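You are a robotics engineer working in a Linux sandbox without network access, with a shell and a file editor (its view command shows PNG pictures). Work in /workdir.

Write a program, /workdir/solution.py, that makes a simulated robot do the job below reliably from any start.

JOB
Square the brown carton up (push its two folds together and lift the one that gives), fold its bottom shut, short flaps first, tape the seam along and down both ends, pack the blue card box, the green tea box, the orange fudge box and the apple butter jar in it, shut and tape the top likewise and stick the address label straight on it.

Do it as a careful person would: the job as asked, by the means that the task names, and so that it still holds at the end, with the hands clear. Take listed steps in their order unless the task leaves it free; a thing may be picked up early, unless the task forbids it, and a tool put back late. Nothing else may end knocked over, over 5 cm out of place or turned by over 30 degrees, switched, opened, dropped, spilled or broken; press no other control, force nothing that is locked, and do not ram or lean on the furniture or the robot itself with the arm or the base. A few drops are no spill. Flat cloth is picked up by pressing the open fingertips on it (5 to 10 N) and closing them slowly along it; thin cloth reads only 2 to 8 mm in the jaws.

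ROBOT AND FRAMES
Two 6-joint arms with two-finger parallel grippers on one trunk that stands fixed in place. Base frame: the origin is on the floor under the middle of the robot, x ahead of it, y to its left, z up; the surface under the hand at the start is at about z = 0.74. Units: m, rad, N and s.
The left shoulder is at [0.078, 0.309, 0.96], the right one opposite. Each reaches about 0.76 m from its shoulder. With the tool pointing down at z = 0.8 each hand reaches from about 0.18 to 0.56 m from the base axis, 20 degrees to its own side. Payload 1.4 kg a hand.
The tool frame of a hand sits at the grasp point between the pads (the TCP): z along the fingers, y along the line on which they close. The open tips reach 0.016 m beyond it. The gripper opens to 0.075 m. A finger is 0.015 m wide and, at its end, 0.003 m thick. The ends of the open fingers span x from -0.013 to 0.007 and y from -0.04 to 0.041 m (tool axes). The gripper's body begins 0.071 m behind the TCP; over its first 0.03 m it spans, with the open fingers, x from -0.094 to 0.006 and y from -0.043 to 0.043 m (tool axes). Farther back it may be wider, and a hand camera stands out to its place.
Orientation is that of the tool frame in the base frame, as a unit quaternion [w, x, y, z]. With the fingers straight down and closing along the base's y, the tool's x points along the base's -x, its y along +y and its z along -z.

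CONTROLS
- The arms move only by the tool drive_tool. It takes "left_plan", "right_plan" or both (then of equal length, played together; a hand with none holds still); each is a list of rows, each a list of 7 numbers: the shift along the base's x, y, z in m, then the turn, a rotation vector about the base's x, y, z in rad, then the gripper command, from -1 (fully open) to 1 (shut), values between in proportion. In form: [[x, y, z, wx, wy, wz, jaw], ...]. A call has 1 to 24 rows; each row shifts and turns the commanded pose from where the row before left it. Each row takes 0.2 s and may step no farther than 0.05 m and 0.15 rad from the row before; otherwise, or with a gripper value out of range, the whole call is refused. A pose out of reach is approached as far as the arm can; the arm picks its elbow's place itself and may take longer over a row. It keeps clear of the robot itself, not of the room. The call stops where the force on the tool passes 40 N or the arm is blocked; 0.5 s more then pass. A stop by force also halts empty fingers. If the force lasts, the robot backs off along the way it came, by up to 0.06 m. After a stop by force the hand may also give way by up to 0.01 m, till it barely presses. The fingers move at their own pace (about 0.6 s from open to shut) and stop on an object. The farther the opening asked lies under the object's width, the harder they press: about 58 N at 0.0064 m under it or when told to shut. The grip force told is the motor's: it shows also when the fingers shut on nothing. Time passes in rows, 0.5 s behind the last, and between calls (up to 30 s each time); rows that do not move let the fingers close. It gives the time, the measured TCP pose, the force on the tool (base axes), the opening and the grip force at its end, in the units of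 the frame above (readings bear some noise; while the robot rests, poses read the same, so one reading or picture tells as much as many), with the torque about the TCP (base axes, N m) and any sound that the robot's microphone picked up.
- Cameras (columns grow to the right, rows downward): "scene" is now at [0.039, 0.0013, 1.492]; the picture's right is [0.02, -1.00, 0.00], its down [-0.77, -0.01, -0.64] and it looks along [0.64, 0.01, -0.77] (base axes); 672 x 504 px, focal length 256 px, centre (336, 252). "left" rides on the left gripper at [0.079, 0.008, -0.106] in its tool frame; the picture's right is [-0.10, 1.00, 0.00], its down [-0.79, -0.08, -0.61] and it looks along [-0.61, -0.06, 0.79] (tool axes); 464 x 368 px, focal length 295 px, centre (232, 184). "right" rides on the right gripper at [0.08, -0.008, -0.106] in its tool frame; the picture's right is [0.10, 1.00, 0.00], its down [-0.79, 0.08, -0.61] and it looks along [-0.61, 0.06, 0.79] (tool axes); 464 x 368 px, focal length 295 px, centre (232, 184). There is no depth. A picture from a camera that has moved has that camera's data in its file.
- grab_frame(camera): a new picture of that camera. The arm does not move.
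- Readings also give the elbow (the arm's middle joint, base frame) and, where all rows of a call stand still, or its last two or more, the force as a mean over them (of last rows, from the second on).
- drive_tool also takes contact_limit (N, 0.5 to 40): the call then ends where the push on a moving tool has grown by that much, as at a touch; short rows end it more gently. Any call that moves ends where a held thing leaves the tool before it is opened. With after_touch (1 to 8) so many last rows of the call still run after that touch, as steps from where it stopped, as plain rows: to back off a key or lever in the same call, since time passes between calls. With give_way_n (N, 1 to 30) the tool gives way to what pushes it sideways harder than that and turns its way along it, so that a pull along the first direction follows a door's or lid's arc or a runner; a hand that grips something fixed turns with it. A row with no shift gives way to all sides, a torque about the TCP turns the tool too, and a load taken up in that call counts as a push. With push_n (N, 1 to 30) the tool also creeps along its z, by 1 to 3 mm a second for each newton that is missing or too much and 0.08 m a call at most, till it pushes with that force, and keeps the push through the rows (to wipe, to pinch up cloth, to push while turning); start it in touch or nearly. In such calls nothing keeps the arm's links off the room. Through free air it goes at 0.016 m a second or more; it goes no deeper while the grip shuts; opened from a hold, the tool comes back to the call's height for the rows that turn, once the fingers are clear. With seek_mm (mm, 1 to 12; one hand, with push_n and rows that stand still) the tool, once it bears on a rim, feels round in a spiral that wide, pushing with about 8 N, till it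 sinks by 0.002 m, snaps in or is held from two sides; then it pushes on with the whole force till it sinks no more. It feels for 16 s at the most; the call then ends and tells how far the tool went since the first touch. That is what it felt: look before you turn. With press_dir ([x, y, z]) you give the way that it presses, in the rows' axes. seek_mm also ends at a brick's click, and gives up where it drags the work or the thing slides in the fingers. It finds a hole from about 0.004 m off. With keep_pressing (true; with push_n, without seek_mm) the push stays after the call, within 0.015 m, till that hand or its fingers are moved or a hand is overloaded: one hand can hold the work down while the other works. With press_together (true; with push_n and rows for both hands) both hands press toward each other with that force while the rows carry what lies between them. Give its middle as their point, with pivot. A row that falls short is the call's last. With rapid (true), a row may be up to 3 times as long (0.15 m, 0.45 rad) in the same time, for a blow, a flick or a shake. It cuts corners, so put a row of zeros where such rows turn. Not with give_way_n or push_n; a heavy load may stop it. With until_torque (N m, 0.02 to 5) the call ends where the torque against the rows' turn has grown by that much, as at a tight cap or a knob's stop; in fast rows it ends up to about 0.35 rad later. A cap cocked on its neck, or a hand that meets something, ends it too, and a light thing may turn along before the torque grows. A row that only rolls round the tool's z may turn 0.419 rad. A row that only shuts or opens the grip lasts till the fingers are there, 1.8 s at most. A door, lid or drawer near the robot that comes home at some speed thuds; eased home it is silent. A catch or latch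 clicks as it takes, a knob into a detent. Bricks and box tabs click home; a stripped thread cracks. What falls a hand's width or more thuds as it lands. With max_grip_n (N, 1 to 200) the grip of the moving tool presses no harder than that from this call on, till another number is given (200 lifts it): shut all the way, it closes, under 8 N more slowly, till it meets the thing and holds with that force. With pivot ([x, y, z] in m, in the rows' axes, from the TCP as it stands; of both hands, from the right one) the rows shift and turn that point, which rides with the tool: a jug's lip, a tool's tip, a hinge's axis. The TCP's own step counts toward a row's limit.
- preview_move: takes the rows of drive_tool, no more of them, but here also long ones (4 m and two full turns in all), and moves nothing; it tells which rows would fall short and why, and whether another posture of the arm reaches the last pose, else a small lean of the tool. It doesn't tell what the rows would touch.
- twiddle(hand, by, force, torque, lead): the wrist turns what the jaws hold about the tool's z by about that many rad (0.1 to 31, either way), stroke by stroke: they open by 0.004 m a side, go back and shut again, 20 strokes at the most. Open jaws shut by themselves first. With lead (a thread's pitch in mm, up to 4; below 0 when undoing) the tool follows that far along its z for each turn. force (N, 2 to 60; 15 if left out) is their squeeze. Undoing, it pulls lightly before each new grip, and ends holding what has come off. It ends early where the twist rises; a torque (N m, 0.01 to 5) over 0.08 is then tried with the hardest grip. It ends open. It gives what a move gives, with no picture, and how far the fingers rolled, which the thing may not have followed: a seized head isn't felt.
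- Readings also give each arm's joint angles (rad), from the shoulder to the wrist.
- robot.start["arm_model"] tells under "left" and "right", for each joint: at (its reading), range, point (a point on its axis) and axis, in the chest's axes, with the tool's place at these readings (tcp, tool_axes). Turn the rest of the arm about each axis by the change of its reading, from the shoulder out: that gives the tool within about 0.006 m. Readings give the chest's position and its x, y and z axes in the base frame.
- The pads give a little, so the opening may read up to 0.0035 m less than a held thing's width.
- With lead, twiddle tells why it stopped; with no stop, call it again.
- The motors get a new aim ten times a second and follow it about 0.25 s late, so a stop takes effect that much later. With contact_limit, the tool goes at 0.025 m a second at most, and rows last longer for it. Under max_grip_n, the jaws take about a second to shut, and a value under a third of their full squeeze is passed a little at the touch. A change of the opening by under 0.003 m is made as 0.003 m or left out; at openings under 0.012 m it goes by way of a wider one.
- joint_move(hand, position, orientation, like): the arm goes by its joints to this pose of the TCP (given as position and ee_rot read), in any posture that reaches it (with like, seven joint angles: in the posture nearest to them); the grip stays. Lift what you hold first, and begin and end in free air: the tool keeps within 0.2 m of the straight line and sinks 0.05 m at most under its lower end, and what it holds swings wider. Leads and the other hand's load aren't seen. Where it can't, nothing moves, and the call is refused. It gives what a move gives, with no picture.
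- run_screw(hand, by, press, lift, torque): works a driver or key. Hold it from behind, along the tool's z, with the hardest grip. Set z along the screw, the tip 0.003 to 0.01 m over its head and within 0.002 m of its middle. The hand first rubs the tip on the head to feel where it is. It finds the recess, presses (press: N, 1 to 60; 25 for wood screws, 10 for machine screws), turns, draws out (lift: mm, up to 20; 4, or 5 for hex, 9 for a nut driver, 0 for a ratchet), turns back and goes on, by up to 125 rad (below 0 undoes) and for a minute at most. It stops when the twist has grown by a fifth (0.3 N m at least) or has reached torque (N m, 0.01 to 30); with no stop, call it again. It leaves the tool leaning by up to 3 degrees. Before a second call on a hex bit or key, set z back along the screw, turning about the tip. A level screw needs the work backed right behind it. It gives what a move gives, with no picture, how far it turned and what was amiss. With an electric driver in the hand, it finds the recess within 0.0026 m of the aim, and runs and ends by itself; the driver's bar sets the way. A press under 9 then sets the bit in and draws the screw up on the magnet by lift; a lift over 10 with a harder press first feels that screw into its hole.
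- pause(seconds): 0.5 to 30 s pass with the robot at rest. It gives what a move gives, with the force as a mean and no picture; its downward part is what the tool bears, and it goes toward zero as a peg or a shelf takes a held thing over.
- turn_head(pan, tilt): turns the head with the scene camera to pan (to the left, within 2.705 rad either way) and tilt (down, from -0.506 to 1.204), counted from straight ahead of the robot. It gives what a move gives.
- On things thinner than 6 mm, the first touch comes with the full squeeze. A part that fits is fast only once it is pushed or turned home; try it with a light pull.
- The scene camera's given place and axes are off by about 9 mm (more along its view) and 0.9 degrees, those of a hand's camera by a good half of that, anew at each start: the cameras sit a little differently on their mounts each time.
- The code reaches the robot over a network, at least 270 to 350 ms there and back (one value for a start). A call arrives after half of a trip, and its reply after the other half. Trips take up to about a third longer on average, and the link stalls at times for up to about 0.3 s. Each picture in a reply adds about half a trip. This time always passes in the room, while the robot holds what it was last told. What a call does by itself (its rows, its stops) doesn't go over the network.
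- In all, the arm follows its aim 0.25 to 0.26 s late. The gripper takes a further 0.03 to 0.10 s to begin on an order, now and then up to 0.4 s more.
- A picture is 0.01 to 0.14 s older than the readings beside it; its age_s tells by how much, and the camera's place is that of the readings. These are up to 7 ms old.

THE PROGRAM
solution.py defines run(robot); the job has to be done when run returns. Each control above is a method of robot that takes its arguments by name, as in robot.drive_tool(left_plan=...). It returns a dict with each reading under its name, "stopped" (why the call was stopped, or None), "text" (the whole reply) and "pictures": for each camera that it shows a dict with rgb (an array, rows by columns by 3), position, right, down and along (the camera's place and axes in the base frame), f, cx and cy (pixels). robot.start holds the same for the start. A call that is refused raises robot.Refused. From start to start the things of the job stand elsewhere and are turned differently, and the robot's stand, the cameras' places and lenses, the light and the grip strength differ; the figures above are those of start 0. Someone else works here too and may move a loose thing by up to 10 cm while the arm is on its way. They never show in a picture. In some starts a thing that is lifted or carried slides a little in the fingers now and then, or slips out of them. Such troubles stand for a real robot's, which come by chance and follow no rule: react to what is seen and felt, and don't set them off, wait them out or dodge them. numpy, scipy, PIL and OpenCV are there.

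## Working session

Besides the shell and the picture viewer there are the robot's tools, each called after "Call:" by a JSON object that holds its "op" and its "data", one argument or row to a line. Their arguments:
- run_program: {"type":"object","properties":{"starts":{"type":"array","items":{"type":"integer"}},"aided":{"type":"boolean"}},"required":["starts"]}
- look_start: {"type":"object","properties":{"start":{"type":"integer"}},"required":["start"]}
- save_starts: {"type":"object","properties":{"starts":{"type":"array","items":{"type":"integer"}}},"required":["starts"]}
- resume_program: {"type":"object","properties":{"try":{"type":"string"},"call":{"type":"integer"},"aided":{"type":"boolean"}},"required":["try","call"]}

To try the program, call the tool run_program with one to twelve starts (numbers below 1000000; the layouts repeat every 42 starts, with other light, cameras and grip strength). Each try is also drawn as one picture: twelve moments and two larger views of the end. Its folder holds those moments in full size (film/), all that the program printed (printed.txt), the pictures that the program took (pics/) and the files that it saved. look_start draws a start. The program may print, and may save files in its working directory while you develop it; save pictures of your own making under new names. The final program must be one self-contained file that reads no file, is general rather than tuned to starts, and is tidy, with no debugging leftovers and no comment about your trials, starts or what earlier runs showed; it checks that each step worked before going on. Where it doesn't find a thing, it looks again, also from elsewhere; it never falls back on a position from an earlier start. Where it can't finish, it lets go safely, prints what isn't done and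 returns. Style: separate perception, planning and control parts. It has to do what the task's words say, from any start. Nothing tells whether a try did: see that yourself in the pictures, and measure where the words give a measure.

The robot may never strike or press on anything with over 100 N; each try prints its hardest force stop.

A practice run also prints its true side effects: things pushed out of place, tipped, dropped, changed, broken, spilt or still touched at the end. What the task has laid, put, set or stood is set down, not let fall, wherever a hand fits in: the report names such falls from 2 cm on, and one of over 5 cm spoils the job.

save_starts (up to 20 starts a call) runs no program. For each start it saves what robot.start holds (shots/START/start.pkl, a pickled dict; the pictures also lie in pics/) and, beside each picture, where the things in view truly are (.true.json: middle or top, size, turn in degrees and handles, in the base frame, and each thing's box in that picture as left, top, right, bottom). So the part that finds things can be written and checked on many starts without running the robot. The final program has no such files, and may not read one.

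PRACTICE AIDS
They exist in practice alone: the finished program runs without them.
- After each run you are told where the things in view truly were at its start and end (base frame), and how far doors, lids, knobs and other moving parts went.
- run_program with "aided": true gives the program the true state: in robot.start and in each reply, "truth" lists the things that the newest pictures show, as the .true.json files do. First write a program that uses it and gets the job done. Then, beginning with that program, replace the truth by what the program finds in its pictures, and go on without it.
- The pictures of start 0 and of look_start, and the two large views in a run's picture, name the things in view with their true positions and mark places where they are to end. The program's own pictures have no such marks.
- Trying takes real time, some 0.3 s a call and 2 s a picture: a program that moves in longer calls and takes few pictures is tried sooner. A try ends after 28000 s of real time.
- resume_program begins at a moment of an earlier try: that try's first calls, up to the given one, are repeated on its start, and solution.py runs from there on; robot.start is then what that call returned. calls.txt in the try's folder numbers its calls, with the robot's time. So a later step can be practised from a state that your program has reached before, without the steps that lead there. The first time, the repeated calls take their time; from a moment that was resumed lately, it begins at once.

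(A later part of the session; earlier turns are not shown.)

Call:
{"op": "resume_program", "data": {
  "try": "068_start19",
  "call": 230,
  "aided": true
}}

```text
start 19: the program ran to its end; ended at 506 s after 9 calls; force stops 0; side effects: care carton back bottom is still touched; care carton front bottom is still touched; picture: runs/072_start19/film.png
truly, at the start (base frame, m): blue card box middle [0.434, 0.144, 0.75], turned -100.0 degrees; brown carton inside top [0.404, -0.172, 0.823], turned -87.0 degrees; green tea box middle [0.302, 0.18, 0.759], turned 10.0 degrees; orange fudge box middle [0.436, 0.259, 0.755], turned 123.0 degrees; apple butter jar middle [0.615, 0.021, 0.764], turned 136.0 degrees; address label middle [0.565, 0.14, 0.815], turned -90.0 degrees; brown carton left bottom flap middle [0.36, -0.144, 0.748], turned to 0.0 degrees (shut 90.0, open 0.0); brown carton front bottom flap middle [0.358, -0.174, 0.742], turned to 0.0 degrees (shut 90.0, open 0.0); brown carton left wall middle [0.447, -0.14, 0.748], turned to 2.0 degrees (shut 90.0, open 0.0); brown carton back bottom flap middle [0.364, -0.334, 0.751], turned to 0.0 degrees (shut 90.0, open 0.0); brown carton back wall middle [0.456, -0.33, 0.751], turned to 178.0 degrees (shut 90.0, open 0.0); brown carton left top flap middle [0.535, -0.136, 0.748], turned to 0.0 degrees (shut 90.0, open 0.0); brown carton front top flap middle [0.54, -0.166, 0.742], turned to 0.0 degrees (shut 90.0, open 0.0); brown carton back top flap middle [0.547, -0.326, 0.751], turned to 0.0 degrees (shut 90.0, open 0.0); red tape gun middle [0.434, -0.536, 0.769], turned 10.0 degrees; leaflet middle [0.759, -0.22, 0.873], turned -90.0 degrees
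truly, at the end (base frame, m): brown carton middle [0.386, -0.182, 0.871], turned -52.0 degrees; blue card box middle [0.434, 0.144, 0.75], turned -100.0 degrees; brown carton inside top [0.45, -0.132, 0.916], turned -52.0 degrees; green tea box middle [0.302, 0.18, 0.759], turned 10.0 degrees; orange fudge box middle [0.436, 0.259, 0.755], turned 123.0 degrees; brown carton left bottom flap middle [0.406, -0.073, 0.918], turned to 90.0 degrees (shut 90.0, open 0.0); brown carton left wall middle [0.38, -0.041, 0.871], turned to 91.7 degrees (shut 90.0, open 0.0); red tape gun middle [0.475, -0.582, 0.769], turned 32.0 degrees; brown carton back bottom flap middle [0.48, -0.102, 0.922], turned to 90.3 degrees (shut 90.0, open 0.0); brown carton front bottom flap middle [0.418, -0.157, 0.922], turned to 90.3 degrees (shut 90.0, open 0.0); brown carton back wall middle [0.512, -0.077, 0.871], turned to 88.3 degrees (shut 90.0, open 0.0); brown carton left top flap middle [0.38, -0.041, 0.784], turned to -0.0 degrees (shut 90.0, open 0.0); brown carton front top flap middle [0.387, -0.181, 0.78], turned to 1.3 degrees (shut 90.0, open 0.0); label feeder middle [0.591, 0.14, 0.777], turned -90.0 degrees; leaflet middle [0.759, -0.22, 0.873], turned -90.0 degrees
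truly, parts that move: brown carton left bottom flap turns from 90 (shut) to 0 (open) degrees: 0 at the start, 0 to 90 on the way, 90 at the end; brown carton front bottom flap turns from 90 (shut) to 0 (open) degrees: 0 at the start, 0 to 90.3 on the way, 90.3 at the end; brown carton left wall turns from 90 (shut) to 0 (open) degrees: 2 at the start, 2 to 91.7 on the way, 91.7 at the end; brown carton back bottom flap turns from 90 (shut) to 0 (open) degrees: 0 at the start, 0 to 90.3 on the way, 90.3 at the end; brown carton back wall turns from 90 (shut) to 0 (open) degrees: 178 at the start, 88.3 to 178 on the way, 88.3 at the end; brown carton left top flap turns from 90 (shut) to 0 (open) degrees: 0 at the start, 0 to 0 on the way, -0 at the end; brown carton front top flap turns from 90 (shut) to 0 (open) degrees: 0 at the start, 0 to 1.3 on the way, 1.3 at the end; brown carton back top flap turns from 90 (shut) to 0 (open) degrees: 0 at the start, 0 to 0 on the way, 0 at the end
# tape the bottom 230 485s
 C 449 -129 38 up s92 [90 90 90 90]  ~ -6,1,-0 
 c 235 tape g  -0,-8,0 
^^
  File "solution.py", line 2061, in pick_up
    driver.follow(take, step=0.012, every=4, steer=[arm], guard=0.02)
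    ~~~~~~~~~~~~~^^^^^^^^^^^^^^^^^^^^^^^^^^^^^^^^^^^^^^^^^^^^^^^^^^^^
  File "solution.py", line 2518, in follow
    if on(PEEK) and line.f_code.co_name!='relax': peek(s,([n for n,v in line.f_locals.items() if v is paths[0]]+['.'])[0],[p.arm for p in paths])
                                                  ~~~~^^^^^^^^^^^^^^^^^^^^^^^^^^^^^^^^^^^^^^^^^^^^^^^^^^^^^^^^^^^^^^^^^^^^^^^^^^^^^^^^^^^^^^^^^^^
  File "solution.py", line 2498, in peek
    print('  ',ROBOT.n,tag,o,(brief(t) if e<.012 else TILT) if t else '','res%.0f'%(e*1000) if t and .012>e>.004 else '',*extra(d),*d.heard[-1:]);
                                                                                                                                    ~~~~~~~^^^^^
TypeError: 'set' object is not subscriptable
```

```bash
cd /workdir && python - <<'EOF'
from ed import *
sub('src/hook.py',"*d.heard[-1:])","*(d.heard-{''}))")
sub('src/hook.py',"        exec(FIX)","        job.driver.heard=set(); exec(FIX)")
EOF
python build.py e_job.py 068 "tape the b" "PEEK='tape'" "STOP='stand it upright'" TRIES=1 "FIX='job.holding=True'"
```

```text
resume 068_start19 call 230 88632Traceback (most recent call last):
  File "<stdin>", line 2, in <module>
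  File "/workdir/ed.py", line 3, in sub
    s=open(f).read(); assert s.count(a)>=1,(f,a); assert n!=1 or s.count(a)==1,('many',f,a); open(f,'w').write(s.replace(a,b))
                             ^^^^^^^^^^^^^
AssertionError: ('/workdir/src/hook.py', '*d.heard[-1:])')
```

```bash
cd /workdir && grep -n "heard" src/hook.py e_job.py; wc -l src/hook.py e_job.py; head -c 600 e_job.py; echo; tail -5 src/hook.py
```

```text
e_job.py:30:    print('  ',ROBOT.n,tag,o,(brief(t) if e<.012 else TILT) if t else '','res%.0f'%(e*1000) if t and .012>e>.004 else '',*extra(d),*d.heard[-1:]); 
   70 src/hook.py
   80 e_job.py
  150 total
class DevEye(Eye):
    def thing(s,thing,view=None):
        try: seen=Eye.thing(s,thing,view)
        except Setback: seen=None
        t=true_thing(ROBOT.truth,thing)
        if t and (seen is None or seen.apart(t)>.006 or abs(wrapped(seen.yaw-t.yaw,180))>4 and not getattr(t,'round',0)): print(' ~',thing.name[:5],diff(seen,t))
        if seen is None and not(ORACLE and t): raise Setback('not seen')
        return t if ORACLE and t else seen
    def carton(s,shapes,view=None,**free):
        try: seen=Eye.carton(s,shapes,view,**free)
        except Setback: seen=None
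        t,e=true_carton(R
    if isinstance(like,Good) and like.name in T: t=T[like.name]; return replace(like,x=t['centre'][0],y=t['centre'][1],yaw=0 if like.round else t['yaw'])
    if isinstance(like,Gun) and 'red tape gun' in T: t=T['red tape gun']; c=V(*t['centre'])+Rz(t['yaw'])@V(.1405,-.0495,0); return Gun(c[0],c[1],t['yaw'])
    if isinstance(like,Feeder) and 'address label' in T: t=T['address label']; c=V(*t['centre'])+Rz(t['yaw']+90)@V(.026,0,0); return Feeder(c[0],c[1],t['yaw']+90)
def brief(c): return '%.0f %.0f %.0f'%(c.x*1000,c.y*1000,c.yaw)+(' %s s%.0f [%.0f %.0f %.0f %.0f]'%('up' if c.standing else 'ly',c.shear,c.near,c.right,c.far,c.left) if isinstance(c,Carton) else '')
def diff(a,b): return 'none' if a is None else '%.0f,%.0f,%.0f'%((a.x-b.x)*1000,(a.y-b.y)*1000,wrapped(a.yaw-b.yaw,180))
```

```bash
cd /workdir && python - <<'EOF'
from ed import *
sub('e_job.py',"*d.heard[-1:])","*(d.heard-{''}))")
sub('e_job.py',"        exec(FIX)","        job.driver.heard=set(); exec(FIX)")
EOF
python build.py e_job.py 068 "tape the b" "PEEK='tape,lay'" "STOP='stand it upright'" TRIES=1 "FIX='job.holding=True'"
```

```text
resume 068_start19 call 230 88632
```

Call:
{"op": "resume_program", "data": {
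  "try": "068_start19",
  "call": 230,
  "aided": true
}}

```text
start 19: the program ran to its end; ended at 700 s after 123 calls; force stops 0; side effects: none; picture: runs/073_start19/film.png
truly, at the start (base frame, m): blue card box middle [0.434, 0.144, 0.75], turned -100.0 degrees; brown carton inside top [0.404, -0.172, 0.823], turned -87.0 degrees; green tea box middle [0.302, 0.18, 0.759], turned 10.0 degrees; orange fudge box middle [0.436, 0.259, 0.755], turned 123.0 degrees; apple butter jar middle [0.615, 0.021, 0.764], turned 136.0 degrees; address label middle [0.565, 0.14, 0.815], turned -90.0 degrees; brown carton left bottom flap middle [0.36, -0.144, 0.748], turned to 0.0 degrees (shut 90.0, open 0.0); brown carton front bottom flap middle [0.358, -0.174, 0.742], turned to 0.0 degrees (shut 90.0, open 0.0); brown carton left wall middle [0.447, -0.14, 0.748], turned to 2.0 degrees (shut 90.0, open 0.0); brown carton back bottom flap middle [0.364, -0.334, 0.751], turned to 0.0 degrees (shut 90.0, open 0.0); brown carton back wall middle [0.456, -0.33, 0.751], turned to 178.0 degrees (shut 90.0, open 0.0); brown carton left top flap middle [0.535, -0.136, 0.748], turned to 0.0 degrees (shut 90.0, open 0.0); brown carton front top flap middle [0.54, -0.166, 0.742], turned to 0.0 degrees (shut 90.0, open 0.0); brown carton back top flap middle [0.547, -0.326, 0.751], turned to 0.0 degrees (shut 90.0, open 0.0); red tape gun middle [0.434, -0.536, 0.769], turned 10.0 degrees; leaflet middle [0.759, -0.22, 0.873], turned -90.0 degrees
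truly, at the end (base frame, m): brown carton middle [0.481, -0.129, 0.905], turned -82.0 degrees; blue card box middle [0.434, 0.144, 0.75], turned -100.0 degrees; green tea box middle [0.302, 0.18, 0.759], turned 10.0 degrees; orange fudge box middle [0.436, 0.259, 0.755], turned 123.0 degrees; apple butter jar middle [0.615, 0.021, 0.764], turned 136.0 degrees; address label middle [0.565, 0.14, 0.815], turned -90.0 degrees
truly, parts that move: brown carton left bottom flap turns from 90 (shut) to 0 (open) degrees: 0 at the start, 0 to 90.1 on the way, 90 at the end; brown carton front bottom flap turns from 90 (shut) to 0 (open) degrees: 0 at the start, 0 to 90.3 on the way, 90.2 at the end; brown carton left wall turns from 90 (shut) to 0 (open) degrees: 2 at the start, 2 to 91.7 on the way, 91.7 at the end; brown carton back bottom flap turns from 90 (shut) to 0 (open) degrees: 0 at the start, 0 to 90.3 on the way, 90.2 at the end; brown carton back wall turns from 90 (shut) to 0 (open) degrees: 178 at the start, 88.3 to 178 on the way, 88.3 at the end; brown carton left top flap turns from 90 (shut) to 0 (open) degrees: 0 at the start, 0 to 0.2 on the way, 0.2 at the end; brown carton front top flap turns from 90 (shut) to 0 (open) degrees: 0 at the start, 0 to 1.3 on the way, 1.2 at the end; brown carton back top flap turns from 90 (shut) to 0 (open) degrees: 0 at the start, 0 to 5.5 on the way, 1.3 at the end
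# tape the bottom 230 485s
 C 449 -129 38 up s92 [90 90 90 90]  ~ -6,1,-0 
 c 235 tape g  -0,-8,0 
   239 take r[0,-1,0] 449 -129 38 up s92 [90 90 90 90] 
   243 lift r[-1,-2,4] 449 -129 38 up s92 [90 90 90 90] 
 grasp 5.0 0.0
   251 approach r[-1,-1,1] 449 -129 38 up s92 [90 90 90 90]  roller 8,-135,-52 off 7,-6,3
   259 wall r[0,-19,0] ypr 37,0,-3 foot 382,-180,6  roller 9,-126,-5 off 8,-10,3 rip
   265 . r[-1,-1,0] 448 -130 38 up s92 [90 90 90 90]  roller 9,-92,24 off 6,-6,3 rip
   273 . r[-1,0,5] 448 -129 38 up s92 [90 90 90 90]  roller 11,-19,14 off 10,-7,5 rip
   276 . l[1,-1,4] 448 -129 38 up s92 [90 90 90 90]  roller 11,-19,14 off 10,-8,5 rip
   279 press l[0,-2,4] 448 -129 38 up s92 [90 90 90 90]  roller 11,-19,14 off 10,-8,6 rip
   291 . r[1,-7,13] 448 -129 38 up s92 [90 90 90 90]  roller 8,120,6 off 9,-4,5 rip
   298 . r[0,-1,0] 448 -129 38 up s92 [90 90 90 90]  roller 11,147,-16 off 11,-4,7 rip
   310 . r[0,20,1] 448 -130 38 up s92 [90 90 90 90]  roller 11,124,-57 off 11,-1,6 rip snap
   314 leave r[-2,1,-1] 448 -130 38 up s92 [90 90 90 90]  roller 12,-126,64 off 9,-5,3 rip snap
   317 . l[2,1,4] 448 -130 38 up s92 [90 90 90 90]  roller 11,-125,64 off 8,-4,3 rip snap
   321 . r[-1,0,0] 448 -130 38 up s92 [90 90 90 90]  rip snap
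   323 . r[0,0,-1] 448 -130 38 up s92 [90 90 90 90]  rip snap
   327 . r[0,-1,6] 448 -130 38 up s92 [90 90 90 90]  rip snap
 C 450 -132 38 up s90 [90 90 90 90]  ~ -6,3,-1 
# lay it on its side 331 646s
 C 450 -132 38 up s90 [90 90 90 90]  ~ -6,3,-0 
   339 . l[0,-1,-2] r[2,1,3] 448 -130 38 up s92 [90 90 90 90]  rip snap
   343 . l[-1,1,1] r[0,-1,0] 450 -131 38 up s92 [90 90 90 90]  rip snap
   346 . l[-8,14,-21] r[-8,10,-24] ypr 5,75,0 foot 353,-143,153  rip snap
   348 . l[2,1,6] r[-2,-1,1] ypr 144,89,136 foot 350,-144,166  rip snap
 C 481 -129 8 ly s90 [0 0 0 0]  ~ -6,4,-0
```

```bash
cd /workdir && python tp.py 073 251 314; sed -i "s/e=\[e for e in L if e\['camera'\]=='scene'\]\[-1\]/e=[e for e in L if e['camera']=='scene' and e['note'].startswith('tape')][-1]/" t_tape.py; python t_tape.py 073; cp v/a.png v/b.png; python crop.py runs/073_start19/pics/$(ls runs/073_start19/pics | grep png | tail -1) v/c.png 300 120 520 320 3; python -c "
import cv2,numpy as np
a,b=cv2.imread('v/b.png'),cv2.imread('v/c.png'); b=cv2.resize(b,(int(b.shape[1]*a.shape[0]/b.shape[0]),a.shape[0])); cv2.imwrite('v/a.png',np.hstack([a,b]))"
```

```text
253:-113,-54 ; 254:-107,-43 ; 255:-106,-28 rip; 256:-105,-15 rip; 257:-106,-8 ; 258:-107,-8 ; 260:-116,2 ; 261:-110,11 ; 262:-102,15 ; 263:-91,26 ; 264:-85,21 ; 266:-82,9 rip; 267:-83,8 ; 268:-72,9 ; 269:-57,8 rip; 270:-41,9 rip; 271:-25,9 rip; 272:-11,9 rip; 274:-10,9 ; 275:-10,9 ; 277:-10,9 ; 278:-10,8 ; 280:7,8 rip; 281:15,8 ; 282:30,8 rip; 283:42,7 rip; 284:55,7 ; 285:70,6 rip; 286:83,6 rip; 287:97,6 rip; 288:107,5 ; 289:116,5 ; 290:126,0 ; 292:127,0 ; 293:137,3 ; 294:144,2 ; 295:151,-8 ; 296:151,-17 ; 297:152,-23 ; 299:129,-21 ; 300:124,-24 rip; 301:125,-27 ; 302:125,-33 ; 303:125,-40 ; 304:125,-46 rip; 305:125,-53 ; 306:125,-57 ; 307:124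,-63 ; 308:125,-65 ; 309:125,-64 snap; 311:129,-64 ; 312:-90,57 ; 313:-120,60 ; 444 -129 37 up s90 [90 90 90 90] 450 -132 38 up s90 [90 90 90 90]
[ 35  88 112 113 115 115 115 115 117 115 119 119 120 119 118 120 119 117 119 118 121 121 121 119 123 122 121 120 116  99  94  98  95  96  96  91  74  51  41  39  39  40  39]
[ 1  7 40 43 44 45 44 44 45 44 44 45 44 45 45 44 45 45 45 44 44 45 44 44 44 44 44 43 43 39 37 38 39 40 39 40 40 40 40 39 39 39 38]
```

View /workdir/v/a.png

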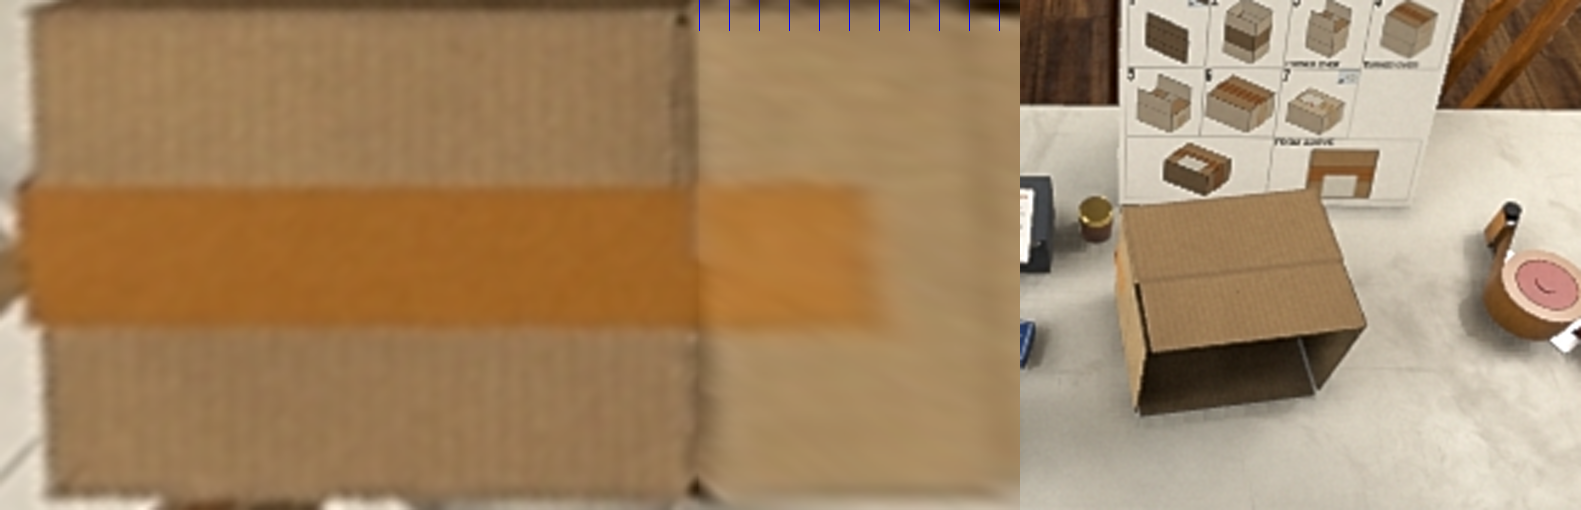

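```bash
cd /workdir && cat > e_tmp.py <<'EOF'
from ed import *
sub('60',"""                  phase((-wall, -0.055, 0, 4.5, 0), (-wall, -0.008, 0, 4.5, 0), (-wall, -0.008, 0, 1.5, 0)),
""","""                  phase(*[(-wall, -0.053, 0, 1.5, 0)] * 2),
                  phase((-wall, -0.053, 0, 4.5, 0), (-wall, -0.011, 0, 4.5, 0)),
""")
sub('60',"""(-wall - 0.03, -0.05, 0, 0, 0), (-wall - 0.003, -0.055, 0, 0, 0)),""","""(-wall - 0.03, -0.05, 0, 0, 0), (-wall - 0.008, -0.053, 0, 0, 0)),""")
sub('60',"""phase((-wall - 0.003, -0.008, 0, 0, 0), (-wall - 0.003, 0.012, 0, 0, 0), (-0.118, 0.022, 0, 0, 0),
                        (-0.106, 0.022, 0, 0, 0)),
                  phase((-0.106, 0.014, 0, 0, 6),""","""phase((-wall - 0.004, -0.008, 0, 0, 0), (-wall - 0.004, 0.012, 0, 0, 0), (-0.118, 0.02, 0, 0, 0),
                        (-0.105, 0.02, 0, 0, 0)),
                  phase((-0.105, 0.014, 0, 0, 6),""")
sub('60',"phase((0.085, 0.014, 0.8, 0, 6), (0.1, 0.014, 0.8, 0, 6), (0.1, 0.014, 0.8, 0, 1.5)),","phase((0.08, 0.014, 0.8, 0, 6), (0.098, 0.014, 0.8, 0, 6), (0.098, 0.014, 0.8, 0, 1.5)),")
sub('60',"""(wall + 0.006, -0.011, 1, 0, 0)),
                  phase((wall, -0.011, 1, -4.5, 0), (wall, -0.05, 1, -4.5, 0), (wall, -0.05, 0.65, -4.5, 0)),""","""(wall + 0.006, -0.008, 1, 0, 0)),
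                  phase((wall, -0.008, 1, -4.5, 0), (wall, -0.05, 1, -4.5, 0), (wall, -0.05, 0.65, -4.5, 0)),""")
sub('60',"gun = plan.paths[3][-1:] + plan.paths[4][:1] + plan.paths[6][1:2]","gun = plan.paths[4][-1:] + plan.paths[5][:1] + plan.paths[7][1:2]")
sub('60',"room.beside(gun.divided([4, 3]), plan.paths[7])","room.beside(gun.divided([4, 3]), plan.paths[8])")
between('80',"        approach, wall, corner, first, second, over, down, leave, press = plan_taping","    # ---- Packing and labelling",'''        self.roll_tape(plan_taping(carton, self.eye.gun_grasp(view), room))
        self.put_down(RIGHT, without=[gun])
        self.look()
        if not is_taped(self.eye.latest, scene.carton):
            raise Setback('the tape does not cover the seam')

    def roll_tape(self, plan):
        """Lay one strip. The roller feels for the first wall and the top, since the gun is long and the wrist soft."""
        driver = self.driver
        approach, touch, wall, corner, first, second, over, down, leave, press = plan

        def roll(path, **options):
            driver.follow(path, step=0.007, every=2, **{'press' if path.pushes.any() else 'steer': [RIGHT]}, **options)
        driver.follow(approach, step=0.012, every=3, steer=[RIGHT])
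        self.eye.confirm(self.scene.carton)
        driver.follow(touch, every=1, press=[RIGHT])
        felt = driver.felt(RIGHT)
        driver.heard.clear()
        roll(wall.shifted(felt))
        driver.relax(RIGHT)
        begun = 'rip' in driver.heard
        roll(corner.shifted(felt))
        roll(first.shifted(felt))
        self.holding = False
        driver.relax(LEFT)
        driver.back_off(LEFT)
        driver.travel(press, self.room(self.scene.gun))
        driver.follow(press, step=0.008)
        roll(second.shifted(felt))
        felt = felt + driver.felt(RIGHT)
        roll(over.shifted(felt))
        whole = 'snap' not in driver.heard
        driver.heard.clear()
        roll(down.shifted(felt), until='snap')
        driver.relax(RIGHT)
        driver.follow(leave, step=0.015)
        driver.relax(LEFT)
        driver.follow(press[:1])
        if not (begun and whole):
            raise Setback('the tape has not stuck all the way')

''')
sub('40',"def find_fingertip(",'''def is_taped(view, carton):
    """Whether the seam and the left wall below it are more orange than the card beside them."""
    along = np.r_[np.linspace(-0.1, 0.1, 12), [Carton.LONG / 2] * 2][:, None]
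    heights = np.r_[[Carton.CARD / 2] * 12, -0.013, -0.03][:, None]
    seam, card = (view.tint.sum(-1)[view.pixels(carton.rim.at(V(-across, across), along, heights))]
                  for across in (0.011, 0.052))
    return (seam.mean(1) > np.median(card) + 0.25).all()


def find_fingertip(''')
sub('75',"        self.scene = self.head = None","        self.scene = self.head = self.latest = None")
sub('75',"        view = View(self.calibration.camera(self.mount), picture['rgb'])","        view = self.latest = View(self.calibration.camera(self.mount), picture['rgb'])")
sub('e_job.py',"s.driver.reading.pop('pictures',0);","s.eye.latest=None; s.driver.reading.pop('pictures',0);")
EOF
python e_tmp.py
python build.py e_job.py 073 "stand it up" "PEEK='stand'" "STOP='pack the blue card box'" TRIES=1; echo "print(is_taped(v,c))" | sed 's/^/    /' > /tmp/l; sed -i "/rim=c.rim/r /tmp/l" t_tape.py; python t_tape.py 070 071 073 | grep -i "true\|false"
```

```text
resume 073_start19 call 353 88189
False
True
True
```

Call:
{"op": "resume_program", "data": {
  "try": "073_start19",
  "call": 353,
  "aided": true
}}

```text
start 19: the program ran to its end; ended at 754 s after 28 calls; force stops 0; side effects: none; picture: runs/074_start19/film.png
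truly, at the start (base frame, m): blue card box middle [0.434, 0.144, 0.75], turned -100.0 degrees; brown carton inside top [0.404, -0.172, 0.823], turned -87.0 degrees; green tea box middle [0.302, 0.18, 0.759], turned 10.0 degrees; orange fudge box middle [0.436, 0.259, 0.755], turned 123.0 degrees; apple butter jar middle [0.615, 0.021, 0.764], turned 136.0 degrees; address label middle [0.565, 0.14, 0.815], turned -90.0 degrees; brown carton left bottom flap middle [0.36, -0.144, 0.748], turned to 0.0 degrees (shut 90.0, open 0.0); brown carton front bottom flap middle [0.358, -0.174, 0.742], turned to 0.0 degrees (shut 90.0, open 0.0); brown carton left wall middle [0.447, -0.14, 0.748], turned to 2.0 degrees (shut 90.0, open 0.0); brown carton back bottom flap middle [0.364, -0.334, 0.751], turned to 0.0 degrees (shut 90.0, open 0.0); brown carton back wall middle [0.456, -0.33, 0.751], turned to 178.0 degrees (shut 90.0, open 0.0); brown carton left top flap middle [0.535, -0.136, 0.748], turned to 0.0 degrees (shut 90.0, open 0.0); brown carton front top flap middle [0.54, -0.166, 0.742], turned to 0.0 degrees (shut 90.0, open 0.0); brown carton back top flap middle [0.547, -0.326, 0.751], turned to 0.0 degrees (shut 90.0, open 0.0); red tape gun middle [0.434, -0.536, 0.769], turned 10.0 degrees; leaflet middle [0.759, -0.22, 0.873], turned -90.0 degrees
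truly, at the end (base frame, m): brown carton middle [0.627, -0.121, 0.792], turned -83.0 degrees; blue card box middle [0.434, 0.144, 0.75], turned -100.0 degrees; green tea box middle [0.302, 0.18, 0.759], turned 10.0 degrees; orange fudge box middle [0.436, 0.259, 0.755], turned 123.0 degrees; apple butter jar middle [0.615, 0.021, 0.764], turned 137.0 degrees; address label middle [0.565, 0.14, 0.815], turned -90.0 degrees
truly, parts that move: brown carton left bottom flap turns from 90 (shut) to 0 (open) degrees: 0 at the start, 0 to 90.1 on the way, 89.9 at the end; brown carton front bottom flap turns from 90 (shut) to 0 (open) degrees: 0 at the start, 0 to 90.3 on the way, 90.2 at the end; brown carton left wall turns from 90 (shut) to 0 (open) degrees: 2 at the start, 2 to 91.7 on the way, 91.7 at the end; brown carton back bottom flap turns from 90 (shut) to 0 (open) degrees: 0 at the start, 0 to 90.3 on the way, 90.2 at the end; brown carton back wall turns from 90 (shut) to 0 (open) degrees: 178 at the start, 88.3 to 178 on the way, 88.3 at the end; brown carton left top flap turns from 90 (shut) to 0 (open) degrees: 0 at the start, 0 to 0.6 on the way, 0.6 at the end; brown carton front top flap turns from 90 (shut) to 0 (open) degrees: 0 at the start, -1 to 1.3 on the way, -1 at the end; brown carton back top flap turns from 90 (shut) to 0 (open) degrees: 0 at the start, -1.2 to 1.2 on the way, -1.2 at the end
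# stand it upright 353 700s
 C 483 -127 6 ly s90 [0 0 0 0]  ~ -6,2,-1 
   362 enter l[0,0,-1] 482 -122 6 ly s88 [1 0 1 1] 
   364 hook l[1,-2,6] ypr 4,-59,0 foot 536,-119,-3 
   366 pinch l[-1,0,1] 574 -122 -0 up s88 [1 0 -1 1] res5
   371 carry l[-1,0,-2] 574 -122 -0 up s88 [1 0 -1 1] res5
   374 land l[-2,2,-7] 574 -122 -0 up s88 [1 0 -1 1] res5
   378 leave l[-1,0,1] 546 -128 7 up s88 [-1 0 -1 1] res5
 C 546 -131 7 up s90 [0 0 0 0] res5 ~ 42,9,-1 s88
```

```bash
cd /workdir && cat > e_tmp.py <<'EOF'
from ed import *
sub('60',"""    parts = np.linspace(0, 1, 7)
    plan = choose((askew / 55)""","""    parts = np.linspace(0, 1, 7)
    gaps = np.interp(parts, (0, 0.5, 1), (OPEN, 0.022, 0.014))      # narrow before the carton topples by itself
    plan = choose((askew / 55)""")
sub('60',"""                  phase(first * parts, 0, over=0.036),
                  phase(first, 0, over=0.036 * (1 - parts), gap=OPEN * (1 - parts)),
""","""                  phase(first * parts, 0, over=gaps / 2 - 0.0015, gap=gaps),
                  phase(first, 0, over=0.002, gap=0),
""")
EOF
python e_tmp.py; python build.py e_job.py 073 "stand it up" "PEEK='stand'" "STOP='pack the blue card box'" TRIES=1
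cat > t_fit.py <<'EOF'
import sys,core
from dv import *
from core import *
L=next(logs(sys.argv[1]))[1]; e=[e for e in L if e['camera']=='scene' and (len(sys.argv)<3 or e['n']<=int(sys.argv[2]))][-1]; v,S=view_of(e)
t,res=true_carton(e['T'],S.carton); c=find_carton(v,S,[S.carton],dict(shear=2)); ev=carton_evidence(v,S)
print(brief(S.carton),'|',c and brief(c),'|',brief(t))
f=Fit(v,ev,[t],.12); print([(round(f.score(k)),np.round(f.quality(k),2).tolist()) for k in (c,t) if k])
a=overlay(v,e['pic']['rgb'],[(c,(255,0,0)),(t,(0,255,0))],3); b=cv2.resize(np.uint8(127+127*np.where(v.hidden,0,ev)),None,fx=3,fy=3)
u,w=np.int32(v.project(t.rim.origin)*3); sl=np.s_[max(w-250,0):w+250,u-280:u+280]
mont([a[sl],np.dstack([b[sl]]*3)],2)
EOF
python t_fit.py 074
```

```text
resume 073_start19 call 353 88189
435 -150 28 up s90 [0 0 0 0] | 537 -127 7 up s87 [0 0 0 0] | 546 -131 7 up s90 [0 0 0 0]
[(5141, [0.81, 0.0]), (4915, [0.76, 0.02])]
```

View /workdir/v/a.png

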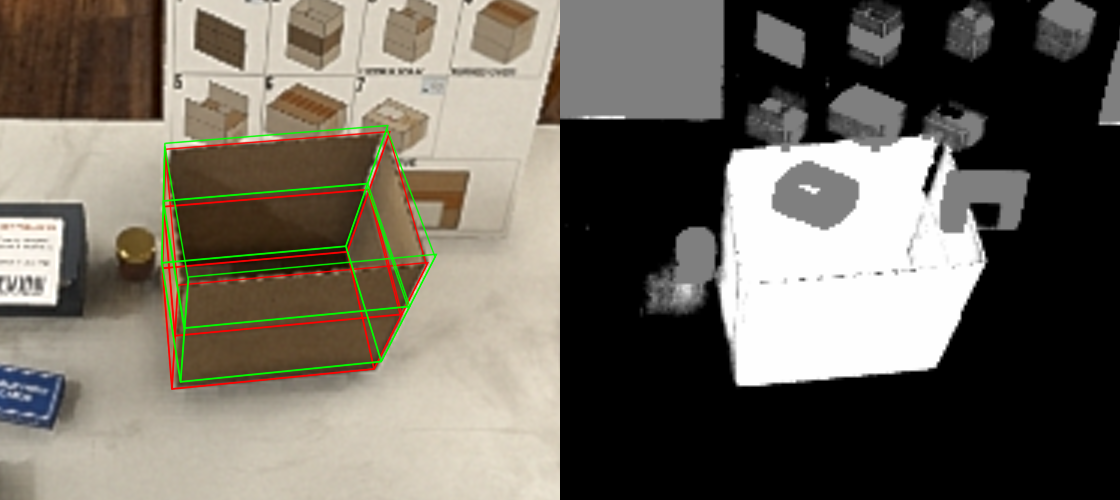

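```bash
cd /workdir && cat > t_amb.py <<'EOF'
import sys,core
from dv import *
from core import *
for run in sys.argv[1:]:
  for st,L in logs(run):
    last=None
    for e in L:
        if e['camera']!='scene' or 'state' not in e or np.abs(joints(e,LEFT)-Arm.PARKED).max()>.2 or np.abs(joints(e,RIGHT)-Arm.PARKED).max()>.2: continue
        v,S=view_of(e)
        if not S or not S.carton or S.carton.shear<80: continue
        t,res=true_carton(e['T'],S.carton)
        if not t or res>.008 or brief(t)==last: continue
        last=brief(t); ev=carton_evidence(v,S); f=Fit(v,ev,[t],.12); out=[]
        for standing in (t.standing,not t.standing):
            g=[replace(t,standing=standing,x=t.x+dx,near=t.near*standing*t.standing,far=t.far*standing*t.standing,left=t.left*standing*t.standing,right=t.right*standing*t.standing) for dx in(-.04,0,.04)]
            c=f.refine(g,dict(x=.02,y=.02,yaw=10),rounds=3); c=f.refine([c],dict(PLACE,shear=2)); out.append('%s %d %s'%(brief(c)[:20],f.score(c),np.round(f.quality(c),2).tolist()))
        print(run,e['n'],brief(t),t.tail_shut,'|',*out,sep=' ; ')
EOF
OMP_NUM_THREADS=1 timeout 300 python t_amb.py 074 073 067
```

```text
074 ; 354 ; 483 -127 6 ly s90 [0 0 0 0] ; True ; | ; 477 -123 6 ly s89 [0 6485 [0.92, 0.0] ; 427 -124 5 up s89 [0 6421 [0.9, 0.0]
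074 ; 381 ; 546 -131 7 up s90 [0 0 0 0] ; True ; | ; 537 -127 7 up s87 [0 5141 [0.81, 0.0] ; 588 -121 6 ly s88 [0 5122 [0.81, 0.0]
073 ; 331 ; 450 -132 38 up s90 [90 90 90 90] ; False ; | ; 444 -129 38 up s90 [ 6397 [0.94, 0.0] ; 481 -106 40 ly s89 [ 4665 [0.52, 0.0]
073 ; 353 ; 481 -129 8 ly s90 [0 0 0 0] ; True ; | ; 475 -124 8 ly s89 [0 6537 [0.92, 0.0] ; 426 -127 8 up s89 [0 6475 [0.9, 0.0]
067 ; 105 ; 467 -170 0 ly s90 [0 0 0 0] ; False ; | ; 461 -170 -1 ly s93 [ 7479 [0.86, 0.0] ; 413 -150 -6 up s90 [ 6351 [0.64, 0.01]
067 ; 106 ; 467 -170 0 ly s93 [0 0 0 0] ; False ; | ; 461 -171 -0 ly s94 [ 7484 [0.86, 0.0] ; 413 -151 -6 up s89 [ 6356 [0.64, 0.0]
067 ; 127 ; 435 -98 34 up s93 [0 0 0 0] ; False ; | ; 436 -104 34 up s86 [ 7630 [0.81, 0.0] ; 480 -81 35 ly s53 [0 6962 [0.71, 0.01]
067 ; 128 ; 441 -106 34 up s86 [0 0 0 0] ; False ; | ; 435 -103 35 up s86 [ 7610 [0.81, 0.0] ; 475 -111 58 ly s64 [ 6386 [0.67, 0.12]
```

```bash
cd /workdir && cat > e_tmp.py <<'EOF'
from ed import *
between('40',"def find_carton(","def has_moved(",'''def fit_carton(view, evidence, shape, free):
    """The carton in one shape, near its place or else anywhere, and the merit of that fit."""
    anywhere = [replace(shape, x=x, y=y, yaw=yaw) for x in np.arange(0.25, 0.62, 0.04)
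                for y in np.arange(-0.4, 0.12, 0.04) for yaw in range(-40, 61, 20)]
    for guesses in ([shape], anywhere):
        carton = Fit(view, evidence, guesses, 0.12).refine(guesses, dict(x=0.02, y=0.02, yaw=10), rounds=3)
        fit = Fit(view, evidence, [carton])
        carton = fit.refine([carton], {**PLACE, **free})
        inside, around = fit.quality(carton)
        if inside > 0.3 and around < 0.08:
            return carton, fit.score(carton)
    return None, 0


def find_carton(view, scene, shapes, free):
    """The best fit in any of the shapes. Lying or upright, an open box has one outline, but its opening is dark."""
    def merit(fit):
        carton, score = fit
        if carton and carton.tail_shut and not carton.near:
            opening, whole = view.mask([carton.panels()[4:8, 2]]), view.mask(carton.hulls())
            score *= 1.2 - 0.2 * view.light[opening].mean() / view.light[whole].mean()
        return score
    evidence = carton_evidence(view, scene)
    return max((fit_carton(view, evidence, shape, free) for shape in shapes), key=merit)[0]


''')
EOF
python e_tmp.py; python build.py e_job.py 073 "stand it up" "PEEK='stand'" "STOP='pack the blue card box'" TRIES=1 ORACLE=False
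cat > t_amb.py <<'EOF'
import sys,core,time
from dv import *
from core import *
for run,n in (('074',354),('074',381),('073',353)):
    e,=[e for e in next(logs(run))[1] if e['n']==n]; v,S=view_of(e); t0=time.time()
    c=find_carton(v,S,[Carton(.435,-.15,28,True,90,tail_shut=True),Carton(.48,-.13,8,False,90,tail_shut=True)],dict(shear=2))
    print(brief(c),'|',brief(true_carton(e['T'],S.carton)[0]),time.time()-t0)
    for k in (c,replace(c,standing=not c.standing,x=c.x+(.05 if c.standing else -.05))):
        print(v.light[v.mask([k.panels()[4:8,2]])].mean()/v.light[v.mask(k.hulls())].mean())
EOF
python t_amb.py; sed -i 's/find_carton(v,S,\[S.carton\])/find_carton(v,S,[S.carton],{})/' t_tape.py
```

```text
resume 073_start19 call 353 88189
477 -123 5 ly s89 [0 0 0 0] | 483 -127 6 ly s90 [0 0 0 0] 0.21509170532226562
0.47637504
1.2095805
537 -127 7 up s87 [0 0 0 0] | 546 -131 7 up s90 [0 0 0 0] 0.25510740280151367
0.91064787
1.0767657
475 -124 8 ly s89 [0 0 0 0] | 481 -129 8 ly s90 [0 0 0 0] 0.22937941551208496
0.4494742
1.203478
```

```bash
cd /workdir && cat > e_tmp.py <<'EOF'
from ed import *
sub('40',"if carton and carton.tail_shut and not carton.near:","if carton and carton.tail_shut and not carton.standing:")
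sub('40',"score *= 1.2 - 0.2 * view","score *= 1.32 - 0.4 * view")
sub('40',"Lying or upright, an open box has one outline, but its opening is dark.","An open box lies or stands in one outline; lying, it is dark in front.")
EOF
python e_tmp.py; python build.py e_job.py 073 "stand it up" "PEEK='stand'" "STOP='pack the blue card box'" TRIES=1 ORACLE=False; python t_amb.py | grep "|"
```

```text
resume 073_start19 call 353 88189
477 -123 5 ly s89 [0 0 0 0] | 483 -127 6 ly s90 [0 0 0 0] 0.18731904029846191
537 -127 7 up s87 [0 0 0 0] | 546 -131 7 up s90 [0 0 0 0] 0.21033763885498047
475 -124 8 ly s89 [0 0 0 0] | 481 -129 8 ly s90 [0 0 0 0] 0.20492839813232422
```

Call:
{"op": "resume_program", "data": {
  "try": "073_start19",
  "call": 353,
  "aided": true
}}

```text
start 19: the program ran to its end; ended at 754 s after 28 calls; force stops 0; side effects: none; picture: runs/075_start19/film.png
truly, at the start (base frame, m): blue card box middle [0.434, 0.144, 0.75], turned -100.0 degrees; brown carton inside top [0.404, -0.172, 0.823], turned -87.0 degrees; green tea box middle [0.302, 0.18, 0.759], turned 10.0 degrees; orange fudge box middle [0.436, 0.259, 0.755], turned 123.0 degrees; apple butter jar middle [0.615, 0.021, 0.764], turned 136.0 degrees; address label middle [0.565, 0.14, 0.815], turned -90.0 degrees; brown carton left bottom flap middle [0.36, -0.144, 0.748], turned to 0.0 degrees (shut 90.0, open 0.0); brown carton front bottom flap middle [0.358, -0.174, 0.742], turned to 0.0 degrees (shut 90.0, open 0.0); brown carton left wall middle [0.447, -0.14, 0.748], turned to 2.0 degrees (shut 90.0, open 0.0); brown carton back bottom flap middle [0.364, -0.334, 0.751], turned to 0.0 degrees (shut 90.0, open 0.0); brown carton back wall middle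 [0.456, -0.33, 0.751], turned to 178.0 degrees (shut 90.0, open 0.0); brown carton left top flap middle [0.535, -0.136, 0.748], turned to 0.0 degrees (shut 90.0, open 0.0); brown carton front top flap middle [0.54, -0.166, 0.742], turned to 0.0 degrees (shut 90.0, open 0.0); brown carton back top flap middle [0.547, -0.326, 0.751], turned to 0.0 degrees (shut 90.0, open 0.0); red tape gun middle [0.434, -0.536, 0.769], turned 10.0 degrees; leaflet middle [0.759, -0.22, 0.873], turned -90.0 degrees
truly, at the end (base frame, m): brown carton middle [0.514, -0.117, 0.792], turned -62.0 degrees; blue card box middle [0.434, 0.144, 0.75], turned -100.0 degrees; brown carton inside top [0.442, -0.155, 0.748], turned -62.0 degrees; green tea box middle [0.302, 0.18, 0.759], turned 10.0 degrees; orange fudge box middle [0.436, 0.259, 0.755], turned 123.0 degrees; apple butter jar middle [0.615, 0.021, 0.764], turned 136.0 degrees; address label middle [0.565, 0.14, 0.815], turned -90.0 degrees
truly, parts that move: brown carton left bottom flap turns from 90 (shut) to 0 (open) degrees: 0 at the start, 0 to 89.9 on the way, 89.9 at the end; brown carton front bottom flap turns from 90 (shut) to 0 (open) degrees: 0 at the start, 0 to 90.2 on the way, 90.2 at the end; brown carton left wall turns from 90 (shut) to 0 (open) degrees: 2 at the start, 2 to 91.7 on the way, 91.7 at the end; brown carton back bottom flap turns from 90 (shut) to 0 (open) degrees: 0 at the start, 0 to 0 on the way, 0 at the end; brown carton back wall turns from 90 (shut) to 0 (open) degrees: 178 at the start, 88.3 to 178 on the way, 88.3 at the end; brown carton left top flap turns from 90 (shut) to 0 (open) degrees: 0 at the start, 0 to 0.6 on the way, 0.6 at the end; brown carton front top flap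 turns from 90 (shut) to 0 (open) degrees: 0 at the start, -2 to 2.1 on the way, 1.5 at the end; brown carton back top flap turns from 90 (shut) to 0 (open) degrees: 0 at the start, 0 to 1.2 on the way, 1.1 at the end
# stand it upright 353 700s
 C 483 -127 6 ly s90 [0 0 0 0]  ~ -6,2,-1 
   362 enter l[-1,-1,0] 482 -122 6 ly s88 [1 0 1 1] 
   364 hook l[2,-2,5] ypr 5,-60,0 foot 535,-119,-2 
   366 pinch l[0,-2,6] ypr 3,-58,1 foot 533,-117,-1 
   371 carry l[-2,0,-1] ypr 28,-5,0 foot 374,-187,3 
   374 land l[1,3,-2] 441 -153 28 up s88 [1 0 2 1] res4
   378 leave l[0,1,1] 441 -153 28 up s88 [1 0 2 1] res5
 C 442 -155 28 up s90 [0 0 0 0] res5 ~ -10,4,0 s86
```

```bash
cd /workdir && python - <<'EOF'
from dv import *
from core import *
np.set_printoptions(precision=1,suppress=True)
for run in ('075','073'):
  L=next(logs(run))[1]; e=L[-1] if run=='075' else [e for e in L if e['n']==331][0]; v,S=view_of(e); t,res=true_carton(e['T'],S.carton)
  for k,x in e['T'].items():
    if 'carton' in k: print(k[13:],*[(n,1000*t.frame.local(V(*x[n]))) for n in('centre','pivot','top') if n in x],x.get('size'),x.get('now'))
EOF
```

```text
 ('centre', array([81.5, -0.1, 52. ])) [0.22, 0.101, 0.004] None
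inside ('top', array([0.1, 0.1, 8. ])) [0.208, 0.148] None
 ('centre', array([-81.9,   0.3, 131. ])) [0.22, 0.101, 0.004] None
inside ('top', array([  0.1,  -0.2, 176. ])) [0.208, 0.148] None
```

```bash
cd /workdir && cat > e_tmp.py <<'EOF'
from ed import *
sub('30',"self.WALL + (2 * self.CARD if self.tail_shut else self.FLAP + 0.001)","self.WALL + (0.002 if self.tail_shut else self.FLAP + 0.001)")
sub('30',"""        elif self.standing:
            quads[0] = strip(-(self.WALL + self.CARD) * UP, NIL)
""","")
sub('60',"tail = Carton.WALL / 2 + (2 * Carton.CARD if tube.tail_shut else Carton.FLAP)","tail = Carton.WALL / 2 + (0.002 if tube.tail_shut else Carton.FLAP)")
sub('80',"""        if not self.look(self.scene.carton, tube, shear=2).standing:""","""        if not self.look(self.scene.carton, tube, **({} if tube.tail_shut else dict(shear=2))).standing:""")
EOF
python e_tmp.py
cat e_job.py > e_pack.py; cat >> e_pack.py <<'EOF'
def probe(s,name):
    d=s.driver
    def test(tag,keys,gap):
        c=s.look(replace(s.scene.carton,shear=90)); t0=true_carton(ROBOT.truth,c)[0]
        x,y,z,lean,left=np.array(keys,float).T
        p=Path(RIGHT,vectors(x,y,z-.74),Ry(-lean)@Rx(left)@Rz(-90)@DOWN,gap,spot=NIL).within(c.frame)
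        up=p[:1].shifted((0.96-z[0])*UP); s.go(up); d.settle(RIGHT); d.follow(p[:1],step=.015,every=4,steer=[RIGHT],guard=.02)
        for i in range(1,len(p)):
            d.follow(p[i:i+1],step=.006); d.settle(RIGHT,tries=2); ROBOT.grab_frame(camera='scene'); t,e=true_carton(ROBOT.truth,c)
            print(' ',tag,np.int32(1000*t0.frame.local(d.where(RIGHT,NIL))),'carton',t and np.int32(1000*t0.frame.local(t.frame.origin))[:2],t and brief(t)[-22:],'F',np.int32(c.frame.axes.T@d.reading['right_force']))
        t=t or c; back=p[:1].shifted(t.frame.origin-t0.frame.origin); d.follow(back,step=.01); d.follow(back.shifted((.96-z[0])*UP),step=.02)
    test('near',[(0,0,.81,0,0),(-.015,0,.81,0,0),(-.03,0,.81,0,0),(-.045,0,.81,0,0)],.064)
    test('far',[(0,0,.81,0,0),(.015,0,.81,0,0),(.03,0,.81,0,0),(.045,0,.81,0,0)],.064)
    test('deep',[(0,0,.81,0,0),(0,0,.795,0,0),(0,0,.785,0,0),(0,0,.775,0,0),(0,0,.767,0,0)],.064)
    test('left',[(0,0,.81,0,0),(0,.015,.81,0,0),(0,.03,.81,0,0),(0,.045,.81,0,0)],.064)
    test('right',[(0,0,.81,0,0),(0,-.015,.81,0,0),(0,-.03,.81,0,0),(0,-.045,.81,0,0)],.064)
    s.look(); raise KeyboardInterrupt
Job.pack=probe
EOF
python build.py e_pack.py 075 "pack the b" TRIES=1 ORACLE=False
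```

```text
resume 075_start19 call 381 88236
```

Call:
{"op": "resume_program", "data": {
  "try": "075_start19",
  "call": 381,
  "aided": true
}}

```text
start 19: the program ran to its end; ended at 900 s after 93 calls; force stops 0; side effects: none; picture: runs/076_start19/film.png
truly, at the start (base frame, m): blue card box middle [0.434, 0.144, 0.75], turned -100.0 degrees; brown carton inside top [0.404, -0.172, 0.823], turned -87.0 degrees; green tea box middle [0.302, 0.18, 0.759], turned 10.0 degrees; orange fudge box middle [0.436, 0.259, 0.755], turned 123.0 degrees; apple butter jar middle [0.615, 0.021, 0.764], turned 136.0 degrees; address label middle [0.565, 0.14, 0.815], turned -90.0 degrees; brown carton left bottom flap middle [0.36, -0.144, 0.748], turned to 0.0 degrees (shut 90.0, open 0.0); brown carton front bottom flap middle [0.358, -0.174, 0.742], turned to 0.0 degrees (shut 90.0, open 0.0); brown carton left wall middle [0.447, -0.14, 0.748], turned to 2.0 degrees (shut 90.0, open 0.0); brown carton back bottom flap middle [0.364, -0.334, 0.751], turned to 0.0 degrees (shut 90.0, open 0.0); brown carton back wall middle [0.456, -0.33, 0.751], turned to 178.0 degrees (shut 90.0, open 0.0); brown carton left top flap middle [0.535, -0.136, 0.748], turned to 0.0 degrees (shut 90.0, open 0.0); brown carton front top flap middle [0.54, -0.166, 0.742], turned to 0.0 degrees (shut 90.0, open 0.0); brown carton back top flap middle [0.547, -0.326, 0.751], turned to 0.0 degrees (shut 90.0, open 0.0); red tape gun middle [0.434, -0.536, 0.769], turned 10.0 degrees; leaflet middle [0.759, -0.22, 0.873], turned -90.0 degrees
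truly, at the end (base frame, m): brown carton middle [0.498, -0.129, 0.792], turned -61.0 degrees; blue card box middle [0.434, 0.144, 0.75], turned -100.0 degrees; brown carton inside top [0.426, -0.168, 0.748], turned -61.0 degrees; green tea box middle [0.302, 0.18, 0.759], turned 10.0 degrees; orange fudge box middle [0.436, 0.259, 0.755], turned 123.0 degrees; apple butter jar middle [0.615, 0.021, 0.764], turned 136.0 degrees; address label middle [0.565, 0.14, 0.815], turned -90.0 degrees
truly, parts that move: brown carton left bottom flap turns from 90 (shut) to 0 (open) degrees: 0 at the start, 0 to 89.9 on the way, 89.8 at the end; brown carton front bottom flap turns from 90 (shut) to 0 (open) degrees: 0 at the start, 0 to 90.2 on the way, 90.1 at the end; brown carton left wall turns from 90 (shut) to 0 (open) degrees: 2 at the start, 2 to 91.7 on the way, 91.7 at the end; brown carton back bottom flap turns from 90 (shut) to 0 (open) degrees: 0 at the start, 0 to 90.2 on the way, 90.1 at the end; brown carton back wall turns from 90 (shut) to 0 (open) degrees: 178 at the start, 88.3 to 178 on the way, 88.3 at the end; brown carton left top flap turns from 90 (shut) to 0 (open) degrees: 0 at the start, -1.6 to 0.6 on the way, -1.5 at the end; brown carton front top flap turns from 90 (shut) to 0 (open) degrees: 0 at the start, -2 to 2.1 on the way, 1.5 at the end; brown carton back top flap turns from 90 (shut) to 0 (open) degrees: 0 at the start, 0 to 1.2 on the way, 0.5 at the end
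# pack the blue card box 381 754s
 C 442 -155 28 up s90 [0 0 0 0]  ~ -7,2,-0 
  near [-20   6  69] carton [0 2] 53 28 up s88 [1 0 2 1] F [ 6 -1 -1]
  near [-34   5  70] carton [-11   1] 59 26 up s88 [1 0 2 1] F [2 0 0]
  near [-51   5  69] carton [-27   1] 67 27 up s88 [0 0 2 0] F [-1  0  0]
 C 418 -169 27 up s90 [0 0 0 0]  ~ -7,2,0 
  far [ 9  4 69] carton [0 2] 66 27 up s88 [0 0 2 0] F [-3  0  0]
  far [23  4 70] carton [2 1] 66 28 up s88 [0 0 1 0] F [-2  0  0]
  far [39  5 70] carton [17  1] 60 29 up s88 [0 0 1 0] F [-2  0  0]
 C 435 -162 29 up s90 [0 0 0 0]  ~ -7,2,0 
  deep [-5  5 54] carton [0 2] 60 29 up s88 [0 0 1 1] F [2 0 0]
  deep [-4  4 44] carton [0 2] 60 29 up s88 [0 0 1 0] F [0 0 0]
  deep [ 1  4 38] carton [1 2] 9 29 up s88 [0 0 -0 0] F [-1  0  3]
  deep [ 6  2 34] carton [2 2] 9 29 up s88 [0 0 -0 0] F [1 0 4]
 C 433 -160 29 up s90 [0 0 0 0]  ~ -7,2,-0 
  left [-4 18 68] carton [0 2] 58 29 up s88 [0 0 2 1] F [ 6 -1 -1]
  left [-5 34 69] carton [-2 10] 2 27 up s88 [0 0 2 -2] F [ 3 -1 -1]
  left [-4 49 68] carton [-4 24] 1 25 up s88 [0 0 2 -2] F [2 0 0]
 C 418 -142 26 up s90 [0 0 0 0]  ~ -7,2,0 
  right [ -6 -10  68] carton [0 2] 40 26 up s88 [0 0 2 0] F [ 0  0 -1]
  right [ -4 -25  70] carton [-3 -7] 51 28 up s88 [0 0 2 0] F [-3  1  0]
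  right [ -3 -41  71] carton [ -4 -24] 6 29 up s88 [0 -0 2 0] F [0 0 0]
 C 426 -168 29 up s90 [0 0 0 0]  ~ -6,2,0
```

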